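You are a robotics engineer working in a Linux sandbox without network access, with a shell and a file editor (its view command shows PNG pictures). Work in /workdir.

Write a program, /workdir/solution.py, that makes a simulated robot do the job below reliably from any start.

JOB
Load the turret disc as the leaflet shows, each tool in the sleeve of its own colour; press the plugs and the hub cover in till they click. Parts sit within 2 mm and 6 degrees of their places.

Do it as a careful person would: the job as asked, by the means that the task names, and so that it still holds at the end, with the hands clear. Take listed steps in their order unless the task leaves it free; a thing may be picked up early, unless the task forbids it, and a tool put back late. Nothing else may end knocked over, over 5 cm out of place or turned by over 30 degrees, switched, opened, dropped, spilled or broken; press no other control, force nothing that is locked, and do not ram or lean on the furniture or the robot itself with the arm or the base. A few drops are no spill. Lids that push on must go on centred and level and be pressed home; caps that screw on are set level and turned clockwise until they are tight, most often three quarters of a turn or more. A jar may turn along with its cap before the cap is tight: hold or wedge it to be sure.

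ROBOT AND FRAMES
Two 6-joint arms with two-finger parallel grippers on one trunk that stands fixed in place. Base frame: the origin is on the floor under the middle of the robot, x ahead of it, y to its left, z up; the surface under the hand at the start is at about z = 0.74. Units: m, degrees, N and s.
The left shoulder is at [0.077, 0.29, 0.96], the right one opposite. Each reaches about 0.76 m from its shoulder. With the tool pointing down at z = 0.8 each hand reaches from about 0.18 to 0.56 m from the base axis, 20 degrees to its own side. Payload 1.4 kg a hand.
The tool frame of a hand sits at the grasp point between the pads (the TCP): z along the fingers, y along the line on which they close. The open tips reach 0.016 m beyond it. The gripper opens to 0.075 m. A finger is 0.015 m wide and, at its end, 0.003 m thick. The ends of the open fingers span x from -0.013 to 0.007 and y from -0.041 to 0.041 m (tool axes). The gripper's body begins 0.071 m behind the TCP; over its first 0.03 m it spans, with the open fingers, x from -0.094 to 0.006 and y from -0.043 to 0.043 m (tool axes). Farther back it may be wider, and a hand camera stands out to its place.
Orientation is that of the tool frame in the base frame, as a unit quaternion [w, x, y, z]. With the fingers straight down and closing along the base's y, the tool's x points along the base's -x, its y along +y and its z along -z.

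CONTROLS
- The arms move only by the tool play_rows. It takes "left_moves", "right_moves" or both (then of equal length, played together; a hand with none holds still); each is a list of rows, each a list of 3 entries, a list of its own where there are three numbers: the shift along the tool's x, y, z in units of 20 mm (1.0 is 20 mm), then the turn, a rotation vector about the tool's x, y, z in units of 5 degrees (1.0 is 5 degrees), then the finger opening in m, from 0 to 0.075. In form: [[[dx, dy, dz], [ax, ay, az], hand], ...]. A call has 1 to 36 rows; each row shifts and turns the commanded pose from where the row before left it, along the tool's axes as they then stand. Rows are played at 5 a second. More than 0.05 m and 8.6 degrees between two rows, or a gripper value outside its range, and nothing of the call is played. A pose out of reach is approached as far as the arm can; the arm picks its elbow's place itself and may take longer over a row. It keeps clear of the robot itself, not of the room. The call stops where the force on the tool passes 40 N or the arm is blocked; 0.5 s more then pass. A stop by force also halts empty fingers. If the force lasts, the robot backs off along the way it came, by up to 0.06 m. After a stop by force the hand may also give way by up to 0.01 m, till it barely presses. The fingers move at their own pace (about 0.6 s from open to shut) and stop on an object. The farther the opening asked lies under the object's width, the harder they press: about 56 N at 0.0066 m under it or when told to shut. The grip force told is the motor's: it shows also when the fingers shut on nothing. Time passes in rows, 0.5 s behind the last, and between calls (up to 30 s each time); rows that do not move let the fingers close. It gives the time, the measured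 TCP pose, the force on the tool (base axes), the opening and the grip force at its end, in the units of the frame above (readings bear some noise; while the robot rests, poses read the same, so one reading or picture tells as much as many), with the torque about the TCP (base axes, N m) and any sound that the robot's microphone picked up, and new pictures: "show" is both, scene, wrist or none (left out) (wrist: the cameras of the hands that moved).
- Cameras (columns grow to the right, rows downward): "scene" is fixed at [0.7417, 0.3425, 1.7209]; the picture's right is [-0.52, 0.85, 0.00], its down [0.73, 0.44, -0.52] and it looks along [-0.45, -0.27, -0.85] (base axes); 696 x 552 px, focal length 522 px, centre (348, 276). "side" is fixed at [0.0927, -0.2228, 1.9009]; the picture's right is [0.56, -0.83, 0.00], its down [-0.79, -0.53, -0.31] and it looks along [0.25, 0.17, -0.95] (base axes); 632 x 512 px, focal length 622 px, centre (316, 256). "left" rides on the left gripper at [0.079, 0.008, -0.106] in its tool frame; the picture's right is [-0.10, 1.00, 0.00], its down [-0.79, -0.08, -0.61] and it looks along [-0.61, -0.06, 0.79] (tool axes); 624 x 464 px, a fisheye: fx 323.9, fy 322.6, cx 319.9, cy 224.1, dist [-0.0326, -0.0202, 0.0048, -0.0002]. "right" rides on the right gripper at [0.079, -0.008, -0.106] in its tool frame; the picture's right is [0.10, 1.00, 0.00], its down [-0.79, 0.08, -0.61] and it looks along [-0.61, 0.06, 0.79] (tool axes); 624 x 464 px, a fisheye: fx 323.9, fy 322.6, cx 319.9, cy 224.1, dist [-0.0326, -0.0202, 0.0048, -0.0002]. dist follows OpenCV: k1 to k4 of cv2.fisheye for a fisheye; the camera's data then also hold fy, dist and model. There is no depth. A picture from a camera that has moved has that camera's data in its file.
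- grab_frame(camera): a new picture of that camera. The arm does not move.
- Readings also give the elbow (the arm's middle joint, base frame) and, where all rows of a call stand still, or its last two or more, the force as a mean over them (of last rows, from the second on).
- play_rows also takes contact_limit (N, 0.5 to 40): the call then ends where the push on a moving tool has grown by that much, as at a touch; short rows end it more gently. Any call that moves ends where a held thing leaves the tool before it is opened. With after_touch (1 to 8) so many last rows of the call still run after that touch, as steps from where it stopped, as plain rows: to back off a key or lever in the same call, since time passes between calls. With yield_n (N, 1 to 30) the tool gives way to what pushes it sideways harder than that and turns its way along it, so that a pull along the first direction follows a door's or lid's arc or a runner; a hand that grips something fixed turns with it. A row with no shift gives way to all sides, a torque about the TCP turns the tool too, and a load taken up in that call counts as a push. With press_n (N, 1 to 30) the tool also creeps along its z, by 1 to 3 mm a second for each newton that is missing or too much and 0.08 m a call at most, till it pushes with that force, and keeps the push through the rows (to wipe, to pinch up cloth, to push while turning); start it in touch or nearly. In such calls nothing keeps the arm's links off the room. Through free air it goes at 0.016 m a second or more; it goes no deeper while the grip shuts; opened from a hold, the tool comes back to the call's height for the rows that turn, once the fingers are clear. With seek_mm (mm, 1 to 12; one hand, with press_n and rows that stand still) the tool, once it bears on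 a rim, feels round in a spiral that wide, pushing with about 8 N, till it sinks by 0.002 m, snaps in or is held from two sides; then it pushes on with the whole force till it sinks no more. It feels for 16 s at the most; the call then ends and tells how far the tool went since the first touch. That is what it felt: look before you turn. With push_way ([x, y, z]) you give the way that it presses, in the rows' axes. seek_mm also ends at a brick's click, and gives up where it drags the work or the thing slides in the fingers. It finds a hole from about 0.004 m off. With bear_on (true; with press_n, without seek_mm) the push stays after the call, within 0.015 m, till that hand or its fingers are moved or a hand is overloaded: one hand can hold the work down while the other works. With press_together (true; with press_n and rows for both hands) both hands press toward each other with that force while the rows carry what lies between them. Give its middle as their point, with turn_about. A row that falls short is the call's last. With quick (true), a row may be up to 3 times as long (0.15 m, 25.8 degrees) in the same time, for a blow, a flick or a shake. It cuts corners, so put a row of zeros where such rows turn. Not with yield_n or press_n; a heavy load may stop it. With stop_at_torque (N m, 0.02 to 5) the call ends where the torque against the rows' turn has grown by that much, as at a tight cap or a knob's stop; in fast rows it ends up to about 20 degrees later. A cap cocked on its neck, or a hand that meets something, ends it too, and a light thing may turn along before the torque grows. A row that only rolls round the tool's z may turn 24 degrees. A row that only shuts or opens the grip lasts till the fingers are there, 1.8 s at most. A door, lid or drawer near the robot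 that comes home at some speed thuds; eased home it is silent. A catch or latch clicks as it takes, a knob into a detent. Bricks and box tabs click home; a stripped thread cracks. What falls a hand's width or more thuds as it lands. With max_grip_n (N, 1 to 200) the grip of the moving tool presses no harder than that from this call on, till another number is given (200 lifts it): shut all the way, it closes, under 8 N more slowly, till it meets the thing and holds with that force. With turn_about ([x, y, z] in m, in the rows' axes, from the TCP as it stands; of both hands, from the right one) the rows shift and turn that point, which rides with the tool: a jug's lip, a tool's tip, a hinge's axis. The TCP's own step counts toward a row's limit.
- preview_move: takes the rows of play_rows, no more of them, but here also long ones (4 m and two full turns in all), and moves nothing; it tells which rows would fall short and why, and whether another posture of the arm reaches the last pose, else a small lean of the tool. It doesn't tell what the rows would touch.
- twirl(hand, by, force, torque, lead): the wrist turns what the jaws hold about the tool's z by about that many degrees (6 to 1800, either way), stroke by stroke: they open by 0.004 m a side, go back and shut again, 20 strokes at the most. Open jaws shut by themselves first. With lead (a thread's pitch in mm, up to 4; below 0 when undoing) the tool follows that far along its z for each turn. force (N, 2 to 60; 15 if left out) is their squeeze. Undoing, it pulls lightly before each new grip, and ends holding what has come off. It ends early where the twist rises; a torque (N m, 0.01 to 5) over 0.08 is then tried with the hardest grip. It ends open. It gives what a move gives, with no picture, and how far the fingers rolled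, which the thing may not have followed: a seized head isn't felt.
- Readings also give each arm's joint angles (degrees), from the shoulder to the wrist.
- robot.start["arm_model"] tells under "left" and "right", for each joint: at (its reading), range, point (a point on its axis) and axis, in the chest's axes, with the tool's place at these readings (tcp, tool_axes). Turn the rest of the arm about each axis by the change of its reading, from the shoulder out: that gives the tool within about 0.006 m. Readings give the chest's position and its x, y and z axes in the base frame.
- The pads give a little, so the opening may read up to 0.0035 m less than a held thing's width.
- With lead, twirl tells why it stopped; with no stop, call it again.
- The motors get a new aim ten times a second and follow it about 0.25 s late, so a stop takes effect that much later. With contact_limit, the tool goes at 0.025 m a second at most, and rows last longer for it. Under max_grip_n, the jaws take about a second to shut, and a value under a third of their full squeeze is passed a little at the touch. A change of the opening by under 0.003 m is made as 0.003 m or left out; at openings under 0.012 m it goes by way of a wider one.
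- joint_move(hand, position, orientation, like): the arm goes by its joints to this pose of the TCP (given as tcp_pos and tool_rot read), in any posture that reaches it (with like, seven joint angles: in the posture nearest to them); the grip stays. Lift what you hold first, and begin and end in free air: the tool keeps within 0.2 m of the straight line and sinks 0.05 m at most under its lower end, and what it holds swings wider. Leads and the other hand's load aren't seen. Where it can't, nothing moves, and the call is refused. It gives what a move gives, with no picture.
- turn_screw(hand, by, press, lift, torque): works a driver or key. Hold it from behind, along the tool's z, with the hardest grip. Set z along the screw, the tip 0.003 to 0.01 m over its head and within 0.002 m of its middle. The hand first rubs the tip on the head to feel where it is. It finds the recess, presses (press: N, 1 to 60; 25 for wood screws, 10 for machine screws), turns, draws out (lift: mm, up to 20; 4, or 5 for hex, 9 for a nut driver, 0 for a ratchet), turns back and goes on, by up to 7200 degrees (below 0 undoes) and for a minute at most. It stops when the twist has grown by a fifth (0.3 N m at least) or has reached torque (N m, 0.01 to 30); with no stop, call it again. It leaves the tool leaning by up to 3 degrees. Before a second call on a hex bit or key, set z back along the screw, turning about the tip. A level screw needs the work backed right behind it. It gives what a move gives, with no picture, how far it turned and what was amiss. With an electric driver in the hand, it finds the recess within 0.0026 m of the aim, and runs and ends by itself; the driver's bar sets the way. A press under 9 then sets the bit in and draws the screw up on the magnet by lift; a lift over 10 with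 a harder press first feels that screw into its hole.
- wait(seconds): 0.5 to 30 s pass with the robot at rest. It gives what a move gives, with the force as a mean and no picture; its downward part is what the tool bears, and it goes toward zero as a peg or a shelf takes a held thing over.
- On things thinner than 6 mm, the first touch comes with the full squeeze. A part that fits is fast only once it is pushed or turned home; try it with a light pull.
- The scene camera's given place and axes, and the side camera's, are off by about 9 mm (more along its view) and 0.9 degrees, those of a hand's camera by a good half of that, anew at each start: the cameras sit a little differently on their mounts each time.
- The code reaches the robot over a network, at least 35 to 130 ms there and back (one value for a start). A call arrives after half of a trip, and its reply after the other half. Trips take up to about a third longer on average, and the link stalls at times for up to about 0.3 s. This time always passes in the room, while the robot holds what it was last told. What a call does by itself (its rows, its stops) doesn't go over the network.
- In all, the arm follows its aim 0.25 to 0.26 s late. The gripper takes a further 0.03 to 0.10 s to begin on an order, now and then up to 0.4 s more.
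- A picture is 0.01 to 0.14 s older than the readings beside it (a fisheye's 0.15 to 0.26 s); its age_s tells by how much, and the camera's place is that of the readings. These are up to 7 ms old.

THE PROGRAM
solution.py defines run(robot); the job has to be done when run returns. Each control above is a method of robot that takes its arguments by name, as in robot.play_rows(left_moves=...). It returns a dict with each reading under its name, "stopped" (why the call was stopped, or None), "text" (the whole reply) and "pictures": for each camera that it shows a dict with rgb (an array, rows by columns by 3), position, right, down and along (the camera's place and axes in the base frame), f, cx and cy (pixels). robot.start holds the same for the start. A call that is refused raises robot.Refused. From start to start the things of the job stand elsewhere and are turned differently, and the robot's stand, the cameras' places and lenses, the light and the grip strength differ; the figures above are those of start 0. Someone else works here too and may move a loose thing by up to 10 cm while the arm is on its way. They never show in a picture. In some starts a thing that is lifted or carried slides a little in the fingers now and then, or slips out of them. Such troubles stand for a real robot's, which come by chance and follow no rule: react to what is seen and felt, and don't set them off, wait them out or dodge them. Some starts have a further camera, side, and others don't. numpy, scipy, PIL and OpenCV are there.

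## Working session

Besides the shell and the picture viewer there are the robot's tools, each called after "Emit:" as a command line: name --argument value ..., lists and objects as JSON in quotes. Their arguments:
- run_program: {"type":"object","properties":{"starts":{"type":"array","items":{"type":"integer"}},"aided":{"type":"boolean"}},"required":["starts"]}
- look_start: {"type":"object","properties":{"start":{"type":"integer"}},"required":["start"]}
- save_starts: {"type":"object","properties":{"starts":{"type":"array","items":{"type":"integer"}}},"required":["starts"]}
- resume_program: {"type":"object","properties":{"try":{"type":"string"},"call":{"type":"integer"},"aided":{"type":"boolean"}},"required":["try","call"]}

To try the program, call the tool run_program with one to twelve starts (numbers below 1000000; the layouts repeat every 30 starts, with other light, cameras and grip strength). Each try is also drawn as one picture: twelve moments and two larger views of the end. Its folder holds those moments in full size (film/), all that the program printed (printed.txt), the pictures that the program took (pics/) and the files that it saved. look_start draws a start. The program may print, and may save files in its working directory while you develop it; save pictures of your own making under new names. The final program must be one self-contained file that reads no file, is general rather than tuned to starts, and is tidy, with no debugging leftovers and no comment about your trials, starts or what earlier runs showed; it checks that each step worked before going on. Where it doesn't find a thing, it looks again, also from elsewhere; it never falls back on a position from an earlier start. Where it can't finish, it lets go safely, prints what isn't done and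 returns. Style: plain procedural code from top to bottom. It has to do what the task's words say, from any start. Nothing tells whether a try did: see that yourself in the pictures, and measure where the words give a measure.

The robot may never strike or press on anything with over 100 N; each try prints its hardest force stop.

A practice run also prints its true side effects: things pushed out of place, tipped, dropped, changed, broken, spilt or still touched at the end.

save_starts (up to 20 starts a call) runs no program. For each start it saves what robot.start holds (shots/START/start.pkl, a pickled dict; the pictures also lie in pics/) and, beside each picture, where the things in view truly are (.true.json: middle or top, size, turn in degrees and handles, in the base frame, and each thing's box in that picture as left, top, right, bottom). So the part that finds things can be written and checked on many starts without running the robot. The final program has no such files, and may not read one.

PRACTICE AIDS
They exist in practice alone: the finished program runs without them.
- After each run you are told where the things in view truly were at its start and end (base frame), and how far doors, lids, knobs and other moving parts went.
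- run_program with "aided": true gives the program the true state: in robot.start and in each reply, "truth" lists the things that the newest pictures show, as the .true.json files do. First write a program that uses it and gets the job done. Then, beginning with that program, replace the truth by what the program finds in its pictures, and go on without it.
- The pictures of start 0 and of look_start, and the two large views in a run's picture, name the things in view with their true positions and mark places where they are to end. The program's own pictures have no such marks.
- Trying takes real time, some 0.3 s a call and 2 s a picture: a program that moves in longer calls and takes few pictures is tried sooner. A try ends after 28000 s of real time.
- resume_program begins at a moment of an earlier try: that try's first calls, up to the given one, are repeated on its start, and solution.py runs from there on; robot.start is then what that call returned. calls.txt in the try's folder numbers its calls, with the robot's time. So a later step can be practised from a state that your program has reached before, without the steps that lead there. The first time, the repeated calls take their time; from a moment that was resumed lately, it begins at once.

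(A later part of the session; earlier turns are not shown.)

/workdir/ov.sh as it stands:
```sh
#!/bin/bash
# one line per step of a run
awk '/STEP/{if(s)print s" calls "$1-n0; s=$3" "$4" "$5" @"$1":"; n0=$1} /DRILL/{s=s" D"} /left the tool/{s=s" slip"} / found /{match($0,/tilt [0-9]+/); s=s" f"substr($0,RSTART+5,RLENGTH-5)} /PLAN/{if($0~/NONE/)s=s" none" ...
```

Emit:
run_program --starts '[130,131,132,133,134,135,136,137,138,139,140,141]'

```text
start 130: the program ran to its end; ended at 1126 s after 591 calls; force stops 0; side effects: none; picture: runs/035_start130/film.png
truly, at the start (base frame, m): tool holder middle [0.265, 0.161, 0.775], turned -99.0 degrees; red reducing sleeve middle [0.587, 0.068, 0.758], turned 16.0 degrees; spotting drill middle [0.498, -0.318, 0.786], turned -88.0 degrees; tool holder middle [0.62, 0.43, 0.775], turned -107.0 degrees; blue reducing sleeve middle [0.36, -0.377, 0.758], turned 73.0 degrees; twist drill middle [0.493, -0.157, 0.798], turned -88.0 degrees; tool holder middle [0.318, 0.35, 0.775], turned 59.0 degrees; green reducing sleeve middle [0.535, -0.15, 0.758], turned 43.0 degrees; reamer middle [0.496, -0.265, 0.794], turned -88.0 degrees; tool holder middle [0.256, 0.525, 0.775], turned -86.0 degrees; white reducing sleeve middle [0.549, -0.031, 0.758], turned -61.0 degrees; countersink middle [0.242, 0.049, 0.782], turned -35.0 degrees; tool holder middle [0.378, 0.579, 0.775], turned 40.0 degrees; orange reducing sleeve middle [0.389, -0.1, 0.758], turned -169.0 degrees; bar stop middle [0.318, -0.075, 0.778], turned 160.0 degrees; blanking plug middle [0.606, 0.338, 0.753], turned -71.0 degrees
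truly, at the end (base frame, m): tool holder middle [0.37, 0.04, 0.799], turned -135.0 degrees; red reducing sleeve middle [0.345, 0.1, 0.826], turned 2.0 degrees; spotting drill middle [0.345, 0.101, 0.849], turned -29.0 degrees; tool holder middle [0.43, 0.185, 0.799], turned 90.0 degrees; blue reducing sleeve middle [0.37, 0.04, 0.826], turned 134.0 degrees; twist drill middle [0.369, 0.04, 0.86], turned -60.0 degrees; tool holder middle [0.49, 0.04, 0.799], turned -46.0 degrees; green reducing sleeve middle [0.49, 0.04, 0.826], turned 120.0 degrees; reamer middle [0.49, 0.041, 0.856], turned -41.0 degrees; tool holder middle [0.345, 0.1, 0.799], turned -180.0 degrees; white reducing sleeve middle [0.514, 0.1, 0.826], turned -79.0 degrees; countersink middle [0.515, 0.1, 0.848], turned -4.0 degrees; tool holder middle [0.515, 0.1, 0.799], turned 1.0 degrees; orange reducing sleeve middle [0.43, 0.185, 0.826], turned 177.0 degrees; bar stop middle [0.43, 0.185, 0.844], turned -153.0 degrees; blanking plug middle [0.37, 0.16, 0.802], turned -100.0 degrees

start 131: the program ran to its end; ended at 1018 s after 560 calls; force stops 0; side effects: none; picture: runs/035_start131/film.png
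truly, at the start (base frame, m): tool holder middle [0.395, 0.237, 0.775], turned -99.0 degrees; red reducing sleeve middle [0.331, -0.335, 0.758], turned -53.0 degrees; spotting drill middle [0.54, -0.458, 0.786], turned -90.0 degrees; tool holder middle [0.34, 0.369, 0.775], turned 52.0 degrees; blue reducing sleeve middle [0.594, -0.4, 0.758], turned -150.0 degrees; twist drill middle [0.54, -0.296, 0.798], turned -90.0 degrees; tool holder middle [0.375, 0.158, 0.775], turned -10.0 degrees; green reducing sleeve middle [0.297, -0.057, 0.758], turned 43.0 degrees; reamer middle [0.54, -0.404, 0.794], turned -90.0 degrees; tool holder middle [0.431, 0.398, 0.775], turned -116.0 degrees; white reducing sleeve middle [0.405, -0.267, 0.758], turned 2.0 degrees; countersink middle [0.487, -0.183, 0.782], turned -37.0 degrees; tool holder middle [0.624, 0.141, 0.775], turned 78.0 degrees; orange reducing sleeve middle [0.602, -0.512, 0.758], turned -73.0 degrees; bar stop middle [0.346, -0.266, 0.778], turned -176.0 degrees; blanking plug middle [0.347, 0.053, 0.753], turned -105.0 degrees
truly, at the end (base frame, m): tool holder middle [0.42, -0.11, 0.799], turned -135.0 degrees; red reducing sleeve middle [0.395, -0.05, 0.826], turned -26.0 degrees; spotting drill middle [0.395, -0.05, 0.849], turned -29.0 degrees; tool holder middle [0.565, -0.05, 0.799], turned 0.0 degrees; blue reducing sleeve middle [0.42, -0.11, 0.826], turned -105.0 degrees; twist drill middle [0.42, -0.11, 0.86], turned -60.0 degrees; tool holder middle [0.54, -0.11, 0.799], turned -45.0 degrees; green reducing sleeve middle [0.54, -0.11, 0.826], turned 42.0 degrees; reamer middle [0.54, -0.11, 0.856], turned -48.0 degrees; tool holder middle [0.48, 0.035, 0.799], turned 89.0 degrees; white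 reducing sleeve middle [0.564, -0.05, 0.826], turned 11.0 degrees; countersink middle [0.564, -0.05, 0.848], turned -83.0 degrees; tool holder middle [0.395, -0.05, 0.799], turned -179.0 degrees; orange reducing sleeve middle [0.48, 0.035, 0.826], turned -12.0 degrees; bar stop middle [0.48, 0.034, 0.844], turned -148.0 degrees; blanking plug middle [0.54, 0.01, 0.802], turned -90.0 degrees

start 132: the program ran to its end; ended at 1053 s after 559 calls; force stops 0; side effects: none; picture: runs/035_start132/film.png
truly, at the start (base frame, m): tool holder middle [0.467, 0.488, 0.775], turned 133.0 degrees; red reducing sleeve middle [0.553, -0.138, 0.758], turned -177.0 degrees; spotting drill middle [0.49, -0.358, 0.786], turned -90.0 degrees; tool holder middle [0.573, 0.335, 0.775], turned -74.0 degrees; blue reducing sleeve middle [0.405, -0.434, 0.758], turned -4.0 degrees; twist drill middle [0.49, -0.196, 0.798], turned -90.0 degrees; tool holder middle [0.672, 0.402, 0.775], turned -138.0 degrees; green reducing sleeve middle [0.332, -0.386, 0.758], turned 109.0 degrees; reamer middle [0.49, -0.304, 0.794], turned -90.0 degrees; tool holder middle [0.296, 0.197, 0.775], turned -103.0 degrees; white reducing sleeve middle [0.555, -0.369, 0.758], turned -106.0 degrees; countersink middle [0.591, -0.228, 0.782], turned -20.0 degrees; tool holder middle [0.413, 0.285, 0.781], turned -176.0 degrees; orange reducing sleeve middle [0.366, -0.317, 0.758], turned 104.0 degrees; bar stop middle [0.298, -0.055, 0.778], turned -167.0 degrees; blanking plug middle [0.304, 0.337, 0.753], turned -33.0 degrees
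truly, at the end (base frame, m): tool holder middle [0.345, 0.05, 0.799], turned 180.0 degrees; red reducing sleeve middle [0.345, 0.05, 0.826], turned -148.0 degrees; spotting drill middle [0.345, 0.05, 0.849], turned -29.0 degrees; tool holder middle [0.49, -0.01, 0.799], turned -45.0 degrees; blue reducing sleeve middle [0.37, -0.01, 0.826], turned 72.0 degrees; twist drill middle [0.37, -0.01, 0.86], turned -61.0 degrees; tool holder middle [0.43, 0.135, 0.799], turned 90.0 degrees; green reducing sleeve middle [0.49, -0.01, 0.826], turned 153.0 degrees; reamer middle [0.49, -0.01, 0.856], turned -60.0 degrees; tool holder middle [0.515, 0.05, 0.799], turned 0.0 degrees; white reducing sleeve middle [0.515, 0.05, 0.826], turned -34.0 degrees; countersink middle [0.515, 0.05, 0.848], turned 24.0 degrees; tool holder middle [0.37, -0.01, 0.799], turned -135.0 degrees; orange reducing sleeve middle [0.43, 0.135, 0.826], turned 147.0 degrees; bar stop middle [0.43, 0.135, 0.844], turned -123.0 degrees; blanking plug middle [0.49, 0.11, 0.802], turned -64.0 degrees

start 133: the program ran to its end; ended at 907 s after 501 calls; force stops 0; side effects: none; picture: runs/035_start133/film.png
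truly, at the start (base frame, m): tool holder middle [0.523, 0.124, 0.775], turned 173.0 degrees; red reducing sleeve middle [0.307, -0.347, 0.758], turned -164.0 degrees; spotting drill middle [0.44, -0.458, 0.786], turned -90.0 degrees; tool holder middle [0.54, 0.337, 0.775], turned 134.0 degrees; blue reducing sleeve middle [0.266, -0.236, 0.758], turned 164.0 degrees; twist drill middle [0.44, -0.296, 0.798], turned -90.0 degrees; tool holder middle [0.619, 0.234, 0.775], turned 166.0 degrees; green reducing sleeve middle [0.21, -0.089, 0.758], turned -29.0 degrees; reamer middle [0.44, -0.404, 0.794], turned -90.0 degrees; tool holder middle [0.247, 0.323, 0.775], turned -138.0 degrees; white reducing sleeve middle [0.542, -0.355, 0.758], turned 32.0 degrees; countersink middle [0.544, -0.245, 0.782], turned -92.0 degrees; tool holder middle [0.374, 0.24, 0.781], turned -180.0 degrees; orange reducing sleeve middle [0.323, -0.285, 0.758], turned -98.0 degrees; bar stop middle [0.538, -0.156, 0.778], turned -158.0 degrees; blanking plug middle [0.211, 0.174, 0.753], turned -5.0 degrees
truly, at the end (base frame, m): tool holder middle [0.38, 0.035, 0.799], turned 90.0 degrees; red reducing sleeve middle [0.295, -0.05, 0.826], turned -102.0 degrees; spotting drill middle [0.295, -0.05, 0.849], turned -14.0 degrees; tool holder middle [0.465, -0.05, 0.799], turned 1.0 degrees; blue reducing sleeve middle [0.32, -0.11, 0.826], turned -180.0 degrees; twist drill middle [0.32, -0.11, 0.86], turned -60.0 degrees; tool holder middle [0.295, -0.05, 0.799], turned -180.0 degrees; green reducing sleeve middle [0.44, -0.11, 0.826], turned -27.0 degrees; reamer middle [0.44, -0.11, 0.856], turned -60.0 degrees; tool holder middle [0.44, -0.11, 0.799], turned -45.0 degrees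; white reducing sleeve middle [0.464, -0.05, 0.826], turned 79.0 degrees; countersink middle [0.464, -0.05, 0.848], turned -61.0 degrees; tool holder middle [0.32, -0.11, 0.799], turned -135.0 degrees; orange reducing sleeve middle [0.38, 0.035, 0.826], turned -52.0 degrees; bar stop middle [0.38, 0.035, 0.844], turned -126.0 degrees; blanking plug middle [0.38, -0.135, 0.802], turned 117.0 degrees

start 134: the program ran to its end; ended at 841 s after 489 calls; force stops 0; side effects: none; picture: runs/035_start134/film.png
truly, at the start (base frame, m): tool holder middle [0.264, 0.23, 0.775], turned -49.0 degrees; red reducing sleeve middle [0.53, -0.096, 0.758], turned 121.0 degrees; spotting drill middle [0.453, -0.355, 0.786], turned -88.0 degrees; tool holder middle [0.445, 0.294, 0.781], turned -177.0 degrees; blue reducing sleeve middle [0.261, -0.26, 0.758], turned -64.0 degrees; twist drill middle [0.447, -0.193, 0.798], turned -88.0 degrees; tool holder middle [0.538, 0.308, 0.775], turned -146.0 degrees; green reducing sleeve middle [0.414, -0.449, 0.758], turned 37.0 degrees; reamer middle [0.451, -0.301, 0.794], turned -88.0 degrees; tool holder middle [0.279, 0.315, 0.775], turned 173.0 degrees; white reducing sleeve middle [0.28, -0.31, 0.758], turned 88.0 degrees; countersink middle [0.449, -0.068, 0.782], turned 150.0 degrees; tool holder middle [0.373, 0.29, 0.781], turned -177.0 degrees; orange reducing sleeve middle [0.349, -0.306, 0.758], turned 71.0 degrees; bar stop middle [0.633, -0.301, 0.778], turned 81.0 degrees; blanking plug middle [0.247, 0.405, 0.753], turned 64.0 degrees
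truly, at the end (base frame, m): tool holder middle [0.465, 0.05, 0.799], turned 0.0 degrees; red reducing sleeve middle [0.295, 0.05, 0.826], turned 150.0 degrees; spotting drill middle [0.295, 0.05, 0.849], turned -27.0 degrees; tool holder middle [0.295, 0.05, 0.799], turned -180.0 degrees; blue reducing sleeve middle [0.32, -0.01, 0.826], turned -20.0 degrees; twist drill middle [0.32, -0.01, 0.86], turned -46.0 degrees; tool holder middle [0.32, -0.01, 0.799], turned -135.0 degrees; green reducing sleeve middle [0.44, -0.01, 0.826], turned 95.0 degrees; reamer middle [0.44, -0.01, 0.856], turned -45.0 degrees; tool holder middle [0.44, -0.01, 0.799], turned -45.0 degrees; white reducing sleeve middle [0.465, 0.05, 0.826], turned 73.0 degrees; countersink middle [0.465, 0.05, 0.848], turned 164.0 degrees; tool holder middle [0.38, 0.135, 0.799], turned 90.0 degrees; orange reducing sleeve middle [0.38, 0.135, 0.826], turned 128.0 degrees; bar stop middle [0.38, 0.135, 0.844], turned 140.0 degrees; blanking plug middle [0.38, -0.035, 0.802], turned -43.0 degrees

start 135: the program ran to its end; ended at 916 s after 516 calls; force stops 0; side effects: none; picture: runs/035_start135/film.png
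truly, at the start (base frame, m): tool holder middle [0.262, 0.352, 0.775], turned 94.0 degrees; red reducing sleeve middle [0.544, -0.076, 0.758], turned -89.0 degrees; spotting drill middle [0.473, -0.344, 0.786], turned -85.0 degrees; tool holder middle [0.524, 0.295, 0.775], turned -113.0 degrees; blue reducing sleeve middle [0.299, -0.107, 0.758], turned -84.0 degrees; twist drill middle [0.459, -0.182, 0.798], turned -85.0 degrees; tool holder middle [0.518, 0.222, 0.775], turned 77.0 degrees; green reducing sleeve middle [0.523, 0.094, 0.758], turned 45.0 degrees; reamer middle [0.468, -0.29, 0.794], turned -85.0 degrees; tool holder middle [0.253, 0.462, 0.775], turned -41.0 degrees; white reducing sleeve middle [0.299, -0.367, 0.758], turned -10.0 degrees; countersink middle [0.575, -0.42, 0.782], turned -80.0 degrees; tool holder middle [0.349, 0.302, 0.781], turned 176.0 degrees; orange reducing sleeve middle [0.495, -0.13, 0.758], turned -96.0 degrees; bar stop middle [0.513, 0.037, 0.778], turned -21.0 degrees; blanking plug middle [0.213, 0.271, 0.753], turned -167.0 degrees
truly, at the end (base frame, m): tool holder middle [0.465, 0.05, 0.799], turned 1.0 degrees; red reducing sleeve middle [0.295, 0.05, 0.826], turned -73.0 degrees; spotting drill middle [0.295, 0.05, 0.849], turned -29.0 degrees; tool holder middle [0.32, -0.01, 0.799], turned -135.0 degrees; blue reducing sleeve middle [0.32, -0.01, 0.826], turned -96.0 degrees; twist drill middle [0.32, -0.01, 0.86], turned -45.0 degrees; tool holder middle [0.38, 0.135, 0.799], turned 90.0 degrees; green reducing sleeve middle [0.44, -0.01, 0.826], turned 76.0 degrees; reamer middle [0.44, -0.01, 0.856], turned -45.0 degrees; tool holder middle [0.44, -0.01, 0.799], turned -45.0 degrees; white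 reducing sleeve middle [0.465, 0.05, 0.826], turned 81.0 degrees; countersink middle [0.465, 0.05, 0.848], turned -17.0 degrees; tool holder middle [0.295, 0.05, 0.799], turned 179.0 degrees; orange reducing sleeve middle [0.38, 0.135, 0.826], turned -18.0 degrees; bar stop middle [0.38, 0.135, 0.844], turned -33.0 degrees; blanking plug middle [0.38, -0.035, 0.802], turned -104.0 degrees

start 136: the program ran to its end; ended at 857 s after 476 calls; force stops 0; side effects: none; picture: runs/035_start136/film.png
truly, at the start (base frame, m): tool holder middle [0.258, 0.499, 0.775], turned -153.0 degrees; red reducing sleeve middle [0.461, -0.281, 0.758], turned 64.0 degrees; spotting drill middle [0.41, -0.281, 0.786], turned -92.0 degrees; tool holder middle [0.196, 0.249, 0.775], turned 147.0 degrees; blue reducing sleeve middle [0.304, -0.269, 0.758], turned 108.0 degrees; twist drill middle [0.416, -0.119, 0.798], turned -92.0 degrees; tool holder middle [0.212, 0.428, 0.775], turned -4.0 degrees; green reducing sleeve middle [0.387, -0.403, 0.758], turned -10.0 degrees; reamer middle [0.412, -0.227, 0.794], turned -92.0 degrees; tool holder middle [0.393, 0.563, 0.775], turned 44.0 degrees; white reducing sleeve middle [0.31, -0.17, 0.758], turned 145.0 degrees; countersink middle [0.197, 0.051, 0.782], turned 32.0 degrees; tool holder middle [0.546, 0.355, 0.775], turned 72.0 degrees; orange reducing sleeve middle [0.497, -0.06, 0.758], turned -13.0 degrees; bar stop middle [0.546, -0.116, 0.778], turned -88.0 degrees; blanking plug middle [0.282, 0.281, 0.753], turned -3.0 degrees
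truly, at the end (base frame, m): tool holder middle [0.44, 0.04, 0.799], turned -45.0 degrees; red reducing sleeve middle [0.295, 0.1, 0.826], turned 121.0 degrees; spotting drill middle [0.295, 0.1, 0.849], turned -31.0 degrees; tool holder middle [0.295, 0.1, 0.799], turned -180.0 degrees; blue reducing sleeve middle [0.319, 0.04, 0.826], turned 150.0 degrees; twist drill middle [0.32, 0.04, 0.86], turned -75.0 degrees; tool holder middle [0.32, 0.04, 0.799], turned -135.0 degrees; green reducing sleeve middle [0.44, 0.04, 0.826], turned 62.0 degrees; reamer middle [0.44, 0.04, 0.856], turned -60.0 degrees; tool holder middle [0.465, 0.1, 0.799], turned 0.0 degrees; white reducing sleeve middle [0.465, 0.1, 0.826], turned 140.0 degrees; countersink middle [0.465, 0.1, 0.848], turned 149.0 degrees; tool holder middle [0.38, 0.185, 0.799], turned 90.0 degrees; orange reducing sleeve middle [0.38, 0.185, 0.826], turned -1.0 degrees; bar stop middle [0.38, 0.185, 0.844], turned -46.0 degrees; blanking plug middle [0.44, 0.16, 0.802], turned -21.0 degrees

start 137: the program ran to its end; ended at 1060 s after 596 calls; force stops 0; side effects: none; picture: runs/035_start137/film.png
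truly, at the start (base frame, m): tool holder middle [0.272, -0.113, 0.775], turned -153.0 degrees; red reducing sleeve middle [0.25, -0.485, 0.758], turned -132.0 degrees; spotting drill middle [0.467, -0.623, 0.786], turned -93.0 degrees; tool holder middle [0.324, 0.076, 0.775], turned 79.0 degrees; blue reducing sleeve middle [0.312, -0.474, 0.758], turned 130.0 degrees; twist drill middle [0.476, -0.461, 0.798], turned -93.0 degrees; tool holder middle [0.4, 0.258, 0.775], turned 4.0 degrees; green reducing sleeve middle [0.549, -0.587, 0.758], turned 122.0 degrees; reamer middle [0.47, -0.569, 0.794], turned -93.0 degrees; tool holder middle [0.648, 0.143, 0.775], turned 137.0 degrees; white reducing sleeve middle [0.363, -0.584, 0.758], turned -94.0 degrees; countersink middle [0.454, -0.343, 0.782], turned -58.0 degrees; tool holder middle [0.284, 0.198, 0.775], turned 174.0 degrees; orange reducing sleeve middle [0.509, -0.669, 0.758], turned 166.0 degrees; bar stop middle [0.567, -0.397, 0.778], turned 107.0 degrees; blanking plug middle [0.609, -0.265, 0.753], turned -52.0 degrees
truly, at the end (base frame, m): tool holder middle [0.49, -0.26, 0.799], turned -45.0 degrees; red reducing sleeve middle [0.345, -0.2, 0.826], turned -73.0 degrees; spotting drill middle [0.345, -0.2, 0.849], turned -46.0 degrees; tool holder middle [0.515, -0.2, 0.799], turned 0.0 degrees; blue reducing sleeve middle [0.37, -0.26, 0.826], turned 174.0 degrees; twist drill middle [0.37, -0.26, 0.86], turned -59.0 degrees; tool holder middle [0.37, -0.26, 0.799], turned -136.0 degrees; green reducing sleeve middle [0.49, -0.26, 0.826], turned 166.0 degrees; reamer middle [0.49, -0.26, 0.856], turned -44.0 degrees; tool holder middle [0.345, -0.2, 0.799], turned -180.0 degrees;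 white reducing sleeve middle [0.515, -0.2, 0.826], turned -63.0 degrees; countersink middle [0.515, -0.2, 0.848], turned 46.0 degrees; tool holder middle [0.43, -0.115, 0.799], turned 90.0 degrees; orange reducing sleeve middle [0.43, -0.115, 0.826], turned -134.0 degrees; bar stop middle [0.43, -0.115, 0.844], turned 151.0 degrees; blanking plug middle [0.49, -0.14, 0.802], turned -23.0 degrees

start 138: the program ran to its end; ended at 1002 s after 539 calls; force stops 0; side effects: none; picture: runs/035_start138/film.png
truly, at the start (base frame, m): tool holder middle [0.643, 0.268, 0.775], turned -110.0 degrees; red reducing sleeve middle [0.327, -0.114, 0.758], turned 123.0 degrees; spotting drill middle [0.575, -0.468, 0.786], turned -88.0 degrees; tool holder middle [0.31, 0.212, 0.775], turned -35.0 degrees; blue reducing sleeve middle [0.308, -0.231, 0.758], turned -104.0 degrees; twist drill middle [0.569, -0.306, 0.798], turned -88.0 degrees; tool holder middle [0.312, 0.05, 0.775], turned -96.0 degrees; green reducing sleeve middle [0.573, -0.181, 0.758], turned 57.0 degrees; reamer middle [0.573, -0.414, 0.794], turned -88.0 degrees; tool holder middle [0.388, 0.221, 0.775], turned 172.0 degrees; white reducing sleeve middle [0.624, -0.451, 0.758], turned -133.0 degrees; countersink middle [0.335, -0.011, 0.782], turned 46.0 degrees; tool holder middle [0.474, 0.24, 0.781], turned 180.0 degrees; orange reducing sleeve middle [0.55, -0.549, 0.758], turned 28.0 degrees; bar stop middle [0.405, -0.411, 0.778], turned 59.0 degrees; blanking plug middle [0.372, 0.434, 0.753], turned -113.0 degrees
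truly, at the end (base frame, m): tool holder middle [0.395, -0.05, 0.799], turned -180.0 degrees; red reducing sleeve middle [0.395, -0.05, 0.826], turned 149.0 degrees; spotting drill middle [0.395, -0.05, 0.849], turned -30.0 degrees; tool holder middle [0.565, -0.05, 0.799], turned 0.0 degrees; blue reducing sleeve middle [0.42, -0.11, 0.826], turned -91.0 degrees; twist drill middle [0.42, -0.11, 0.86], turned -60.0 degrees; tool holder middle [0.54, -0.11, 0.799], turned -45.0 degrees; green reducing sleeve middle [0.54, -0.11, 0.826], turned 131.0 degrees; reamer middle [0.54, -0.11, 0.856], turned -45.0 degrees; tool holder middle [0.48, 0.035, 0.799], turned 88.0 degrees; white reducing sleeve middle [0.565, -0.05, 0.826], turned -91.0 degrees; countersink middle [0.565, -0.05, 0.848], turned 59.0 degrees; tool holder middle [0.42, -0.11, 0.799], turned -135.0 degrees; orange reducing sleeve middle [0.48, 0.035, 0.826], turned 102.0 degrees; bar stop middle [0.48, 0.035, 0.844], turned 117.0 degrees; blanking plug middle [0.42, 0.01, 0.802], turned -175.0 degrees

start 139: the program ran to its end; ended at 1022 s after 570 calls; force stops 0; side effects: none; picture: runs/035_start139/film.png
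truly, at the start (base frame, m): tool holder middle [0.673, 0.08, 0.775], turned -102.0 degrees; red reducing sleeve middle [0.555, -0.496, 0.758], turned -5.0 degrees; spotting drill middle [0.49, -0.608, 0.786], turned -90.0 degrees; tool holder middle [0.335, 0.224, 0.775], turned 1.0 degrees; blue reducing sleeve middle [0.368, -0.37, 0.758], turned -114.0 degrees; twist drill middle [0.49, -0.446, 0.798], turned -90.0 degrees; tool holder middle [0.322, -0.009, 0.775], turned 24.0 degrees; green reducing sleeve middle [0.261, -0.447, 0.758], turned -4.0 degrees; reamer middle [0.49, -0.554, 0.794], turned -90.0 degrees; tool holder middle [0.347, 0.096, 0.775], turned -162.0 degrees; white reducing sleeve middle [0.504, -0.694, 0.758], turned 59.0 degrees; countersink middle [0.489, -0.07, 0.782], turned -4.0 degrees; tool holder middle [0.254, 0.129, 0.775], turned -31.0 degrees; orange reducing sleeve middle [0.281, -0.33, 0.758], turned 11.0 degrees; bar stop middle [0.564, -0.219, 0.778], turned 6.0 degrees; blanking plug middle [0.25, -0.047, 0.753], turned 102.0 degrees
truly, at the end (base frame, m): tool holder middle [0.345, -0.2, 0.799], turned -180.0 degrees; red reducing sleeve middle [0.345, -0.2, 0.826], turned 25.0 degrees; spotting drill middle [0.345, -0.2, 0.849], turned -46.0 degrees; tool holder middle [0.43, -0.115, 0.799], turned 90.0 degrees; blue reducing sleeve middle [0.37, -0.26, 0.826], turned -101.0 degrees; twist drill middle [0.37, -0.26, 0.86], turned -74.0 degrees; tool holder middle [0.515, -0.2, 0.799], turned 0.0 degrees; green reducing sleeve middle [0.49, -0.26, 0.826], turned 39.0 degrees; reamer middle [0.49, -0.26, 0.856], turned -59.0 degrees; tool holder middle [0.37, -0.26, 0.799], turned -135.0 degrees; white reducing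 sleeve middle [0.515, -0.2, 0.826], turned 112.0 degrees; countersink middle [0.515, -0.2, 0.848], turned -33.0 degrees; tool holder middle [0.49, -0.26, 0.799], turned -45.0 degrees; orange reducing sleeve middle [0.43, -0.115, 0.826], turned 55.0 degrees; bar stop middle [0.43, -0.115, 0.844], turned 35.0 degrees; blanking plug middle [0.49, -0.14, 0.802], turned 10.0 degrees

start 140: the program ran to its end; ended at 992 s after 555 calls; force stops 0; side effects: none; picture: runs/035_start140/film.png
truly, at the start (base frame, m): tool holder middle [0.353, 0.449, 0.775], turned 123.0 degrees; red reducing sleeve middle [0.559, -0.436, 0.758], turned 177.0 degrees; spotting drill middle [0.524, -0.313, 0.786], turned -87.0 degrees; tool holder middle [0.392, 0.258, 0.775], turned 153.0 degrees; blue reducing sleeve middle [0.414, -0.227, 0.758], turned 99.0 degrees; twist drill middle [0.516, -0.151, 0.798], turned -87.0 degrees; tool holder middle [0.664, 0.317, 0.775], turned 66.0 degrees; green reducing sleeve middle [0.592, -0.192, 0.758], turned -1.0 degrees; reamer middle [0.522, -0.259, 0.794], turned -87.0 degrees; tool holder middle [0.306, 0.369, 0.775], turned 171.0 degrees; white reducing sleeve middle [0.298, -0.224, 0.758], turned 163.0 degrees; countersink middle [0.363, -0.292, 0.782], turned -117.0 degrees; tool holder middle [0.642, 0.398, 0.775], turned -58.0 degrees; orange reducing sleeve middle [0.603, -0.34, 0.758], turned 15.0 degrees; bar stop middle [0.607, 0.178, 0.778], turned -50.0 degrees; blanking plug middle [0.317, 0.272, 0.753], turned 135.0 degrees
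truly, at the end (base frame, m): tool holder middle [0.565, 0.05, 0.799], turned 0.0 degrees; red reducing sleeve middle [0.395, 0.05, 0.826], turned -123.0 degrees; spotting drill middle [0.395, 0.05, 0.849], turned -31.0 degrees; tool holder middle [0.42, -0.01, 0.799], turned -135.0 degrees; blue reducing sleeve middle [0.42, -0.01, 0.826], turned 113.0 degrees; twist drill middle [0.42, -0.01, 0.86], turned -75.0 degrees; tool holder middle [0.48, 0.135, 0.799], turned 90.0 degrees; green reducing sleeve middle [0.54, -0.01, 0.826], turned 29.0 degrees; reamer middle [0.539, -0.01, 0.856], turned -60.0 degrees; tool holder middle [0.54, -0.01, 0.799], turned -45.0 degrees; white reducing sleeve middle [0.565, 0.05, 0.826], turned -170.0 degrees; countersink middle [0.565, 0.05, 0.848], turned -58.0 degrees; tool holder middle [0.395, 0.05, 0.799], turned 180.0 degrees; orange reducing sleeve middle [0.48, 0.136, 0.826], turned 103.0 degrees; bar stop middle [0.48, 0.136, 0.844], turned -50.0 degrees; blanking plug middle [0.42, 0.11, 0.802], turned 44.0 degrees

start 141: the program ran to its end; ended at 1178 s after 611 calls; force stops 0; side effects: none; picture: runs/035_start141/film.png
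truly, at the start (base frame, m): tool holder middle [0.624, 0.161, 0.775], turned 91.0 degrees; red reducing sleeve middle [0.375, -0.479, 0.758], turned -49.0 degrees; spotting drill middle [0.54, -0.458, 0.786], turned -90.0 degrees; tool holder middle [0.532, 0.438, 0.775], turned 30.0 degrees; blue reducing sleeve middle [0.334, -0.193, 0.758], turned -123.0 degrees; twist drill middle [0.54, -0.296, 0.798], turned -90.0 degrees; tool holder middle [0.686, 0.36, 0.775], turned -87.0 degrees; green reducing sleeve middle [0.612, -0.317, 0.758], turned -38.0 degrees; reamer middle [0.54, -0.404, 0.794], turned -90.0 degrees; tool holder middle [0.36, 0.052, 0.775], turned 82.0 degrees; white reducing sleeve middle [0.631, -0.413, 0.758], turned 169.0 degrees; countersink middle [0.406, -0.385, 0.782], turned -6.0 degrees; tool holder middle [0.454, 0.42, 0.775], turned -6.0 degrees; orange reducing sleeve middle [0.633, -0.248, 0.758], turned 151.0 degrees; bar stop middle [0.566, -0.161, 0.778], turned -127.0 degrees; blanking plug middle [0.303, 0.133, 0.753], turned -160.0 degrees
truly, at the end (base frame, m): tool holder middle [0.48, 0.035, 0.799], turned 91.0 degrees; red reducing sleeve middle [0.395, -0.05, 0.826], turned 11.0 degrees; spotting drill middle [0.395, -0.05, 0.849], turned -46.0 degrees; tool holder middle [0.54, -0.11, 0.799], turned -45.0 degrees; blue reducing sleeve middle [0.42, -0.11, 0.826], turned -107.0 degrees; twist drill middle [0.42, -0.11, 0.86], turned -60.0 degrees; tool holder middle [0.395, -0.05, 0.799], turned 180.0 degrees; green reducing sleeve middle [0.54, -0.11, 0.826], turned -21.0 degrees; reamer middle [0.54, -0.11, 0.856], turned -60.0 degrees; tool holder middle [0.42, -0.11, 0.799], turned -135.0 degrees; white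 reducing sleeve middle [0.565, -0.05, 0.826], turned -159.0 degrees; countersink middle [0.565, -0.05, 0.848], turned 40.0 degrees; tool holder middle [0.565, -0.05, 0.799], turned 1.0 degrees; orange reducing sleeve middle [0.48, 0.035, 0.826], turned -170.0 degrees; bar stop middle [0.48, 0.035, 0.844], turned -172.0 degrees; blanking plug middle [0.48, -0.135, 0.802], turned 156.0 degrees
```

```bash
cd /workdir; cat > ova.sh <<'E'
#!/bin/bash
for r in runs/$1_*; do b=$(basename $r); echo "== $b $(grep -m1 ' platform' $r/out.txt | tr -s ' ' | cut -d' ' -f4-) $(grep -E 'loaded|Not done' $r/out.txt | cut -c1-40)"; ./ov.sh $b | grep -v END; done
E
chmod +x ova.sh; ./ova.sh 035; python st.py '035_*'
```

```text
== 035_start130 (-11.0 -0.6) 0.35 The turret disc is loaded.
2 plug 2 @80: P f0 P calls 37
7 holder 6 @211: P slip f90 c f90 P calls 53
== 035_start131 (0.5 2.4) 0.49 The turret disc is loaded.
4 holder 4 @123: P S P calls 62
11 blue sleeve @341: P P calls 36
== 035_start132 (-2.6 2.0) 0.43 The turret disc is loaded.
5 holder 3 @163: S f90 c f90 S P calls 64
== 035_start133 (16.6 -6.3) 0.65 The turret disc is loaded.
== 035_start134 (-7.8 -2.4) 0.65 The turret disc is loaded.
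== 035_start135 (1.0 -2.5) 0.59 The turret disc is loaded.
15 orange tool @415: P P calls 35
== 035_start136 (0.0 -4.4) 0.66 The turret disc is loaded.
== 035_start137 (-7.4 -3.8) 0.54 The turret disc is loaded.
3 plug 7 @98: P f0 P calls 87
== 035_start138 (2.9 2.2) 0.53 The turret disc is loaded.
== 035_start139 (0.8 4.4) 0.41 The turret disc is loaded.
13 red sleeve @407: P P calls 35
== 035_start140 (1.8 -1.7) 0.50 The turret disc is loaded.
== 035_start141 (-5.8 -2.0) 0.50 The turret disc is loaded.
3 plug 7 @105: none shove f0 none shove f0 S P calls 84
5 holder 3 @227: S slip f0 S P calls 72
press 130 30,22,22,22 | 131 14,30,14,14 | 132 22,22,30,22 | 133 14,22,22,22 | 134 22,14,22,30 | 135 22,30,22,30 | 136 14,22,30,22 | 137 30,22,30,30 | 138 22,30,30,30 | 139 30,22,22,30 | 140 22,14,10,14 | 141 14,22,38,22
cover 12 [(1, 12)]
plug 36 [(1, 28), (2, 6), (3, 2)]
holder 60 [(1, 60)]
white sleeve 12 [(1, 11), (2, 1)]
green sleeve 12 [(1, 12)]
blue sleeve 12 [(1, 12)]
orange sleeve 12 [(1, 11), (2, 1)]
red sleeve 12 [(1, 12)]
white tool 12 [(1, 8), (2, 4)]
orange tool 12 [(1, 11), (2, 1)]
green tool 12 [(1, 12)]
red tool 12 [(1, 11), (2, 1)]
blue tool 12 [(1, 12)]
slips {'holder': 2}
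[]
cover          max|off| [1.2 0.7 0.9 1.  1.2 0. ] min share 0.75 col 0.53
plug           max|off| [1.6 1.5 1.  1.8 2.  0. ] min share 0.76 col 0.74
holder         max|off| [1.  0.6 1.3 0.6 1.2 0.8] min share 0.67 col 0.49
white sleeve   max|off| [0.5 0.5 0.5 0.2 0.4 0. ] min share 0.63 col 0.62
green sleeve   max|off| [0.4 0.3 0.5 0.3 0.3 0. ] min share 0.69 col 0.71
blue sleeve    max|off| [0.3 0.5 0.7 0.2 0.2 0. ] min share 0.68 col 0.88
orange sleeve  max|off| [0.5 0.4 0.5 0.4 0.4 0. ] min share 0.69 col 0.61
red sleeve     max|off| [0.4 0.3 0.5 0.2 0.4 0. ] min share 0.69 col 0.86
white tool     max|off| [0.5 0.7 1.2 0.7 0.6 0. ] min share 0.42 col -0.04
orange tool    max|off| [0.4 0.4 0.9 0.4 0.6 0. ] min share 0.66 col 0.44
green tool     max|off| [0.3 0.4 1.  0.6 0.8 0. ] min share 0.65 col 0.03
red tool       max|off| [0.2 0.3 0.9 0.2 0.2 0. ] min share 0.55 col -0.01
blue tool      max|off| [0.4 0.5 0.9 0.4 0.3 0. ] min share 0.59 col 0.40
```

```bash
cd /workdir && ls && wc -l src/*.py && cat build.sh && cat stub.py
```

```text
__pycache__
build.sh
cal.pkl
calv.pkl
dev.py
dfit.py
ds
ds2
e1.py
e2.py
e3.py
e4.py
e5.py
exp.py
exp2.py
fixes.pkl
kin.py
lay
lg.sh
lib.py
meas.py
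mkds.py
mksearch.py
mont.py
oldcal.py
ov.sh
ova.sh
pc.py
pics
plot.py
pv.py
rb.py
rp.py
runs
sh.py
shapefit.py
shots
solution.py
src
st.py
start0
stiff.py
stub.py
stub_drill.py
sub.py
t1.py
t10.py
t11.py
t12.py
t13.py
t14.py
t15.py
t16.py
t17.py
t18.py
t19.py
t2.py
t20.py
t21.py
t22.py
t23.py
t24.py
t25.py
t26.py
t27.py
t28.py
t3.py
t30.py
t31.py
t32.py
t33.py
t34.py
t35.py
t36.py
t37.py
t38.py
t39.py
t4.py
t40.py
t41.py
t42.py
t43.py
t44.py
t45.py
t46.py
t47.py
t48.py
t49.py
t5.py
t50.py
t51.py
t52.py
t53.py
t54.py
t55.py
t56.py
t57.py
t58.py
t59.py
t6.py
t60.py
t61.py
t62.py
t63.py
t64.py
t65.py
t66.py
t67.py
t68.py
t69.py
t7.py
t70.py
t71.py
t72.py
t73.py
t74.py
t75.py
t76.py
t77.py
t8.py
t9.py
v
vis.py
   133 src/a_math.py
   172 src/b_arm.py
   155 src/c_shapes.py
   198 src/d_vision.py
    85 src/e_calib.py
    66 src/e_room.py
   259 src/f_find.py
    53 src/g_survey.py
   228 src/h_plan.py
   121 src/i_move.py
   178 src/j_look.py
   243 src/k_handle.py
   140 src/l_job.py
  2031 total
#!/bin/bash
# concatenates the production pieces
cd /workdir
{ [ -f src/head.txt ] && cat src/head.txt; cat src/[a-z]_*.py; } | grep -v '#dev$' > ${1:-solution.py}
python -c "import ast,sys; ast.parse(open('${1:-solution.py}').read())" && wc -l ${1:-solution.py}
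import sys; sys.path.insert(0,'/workdir')
import dev
def run(robot): dev.live(robot)
```

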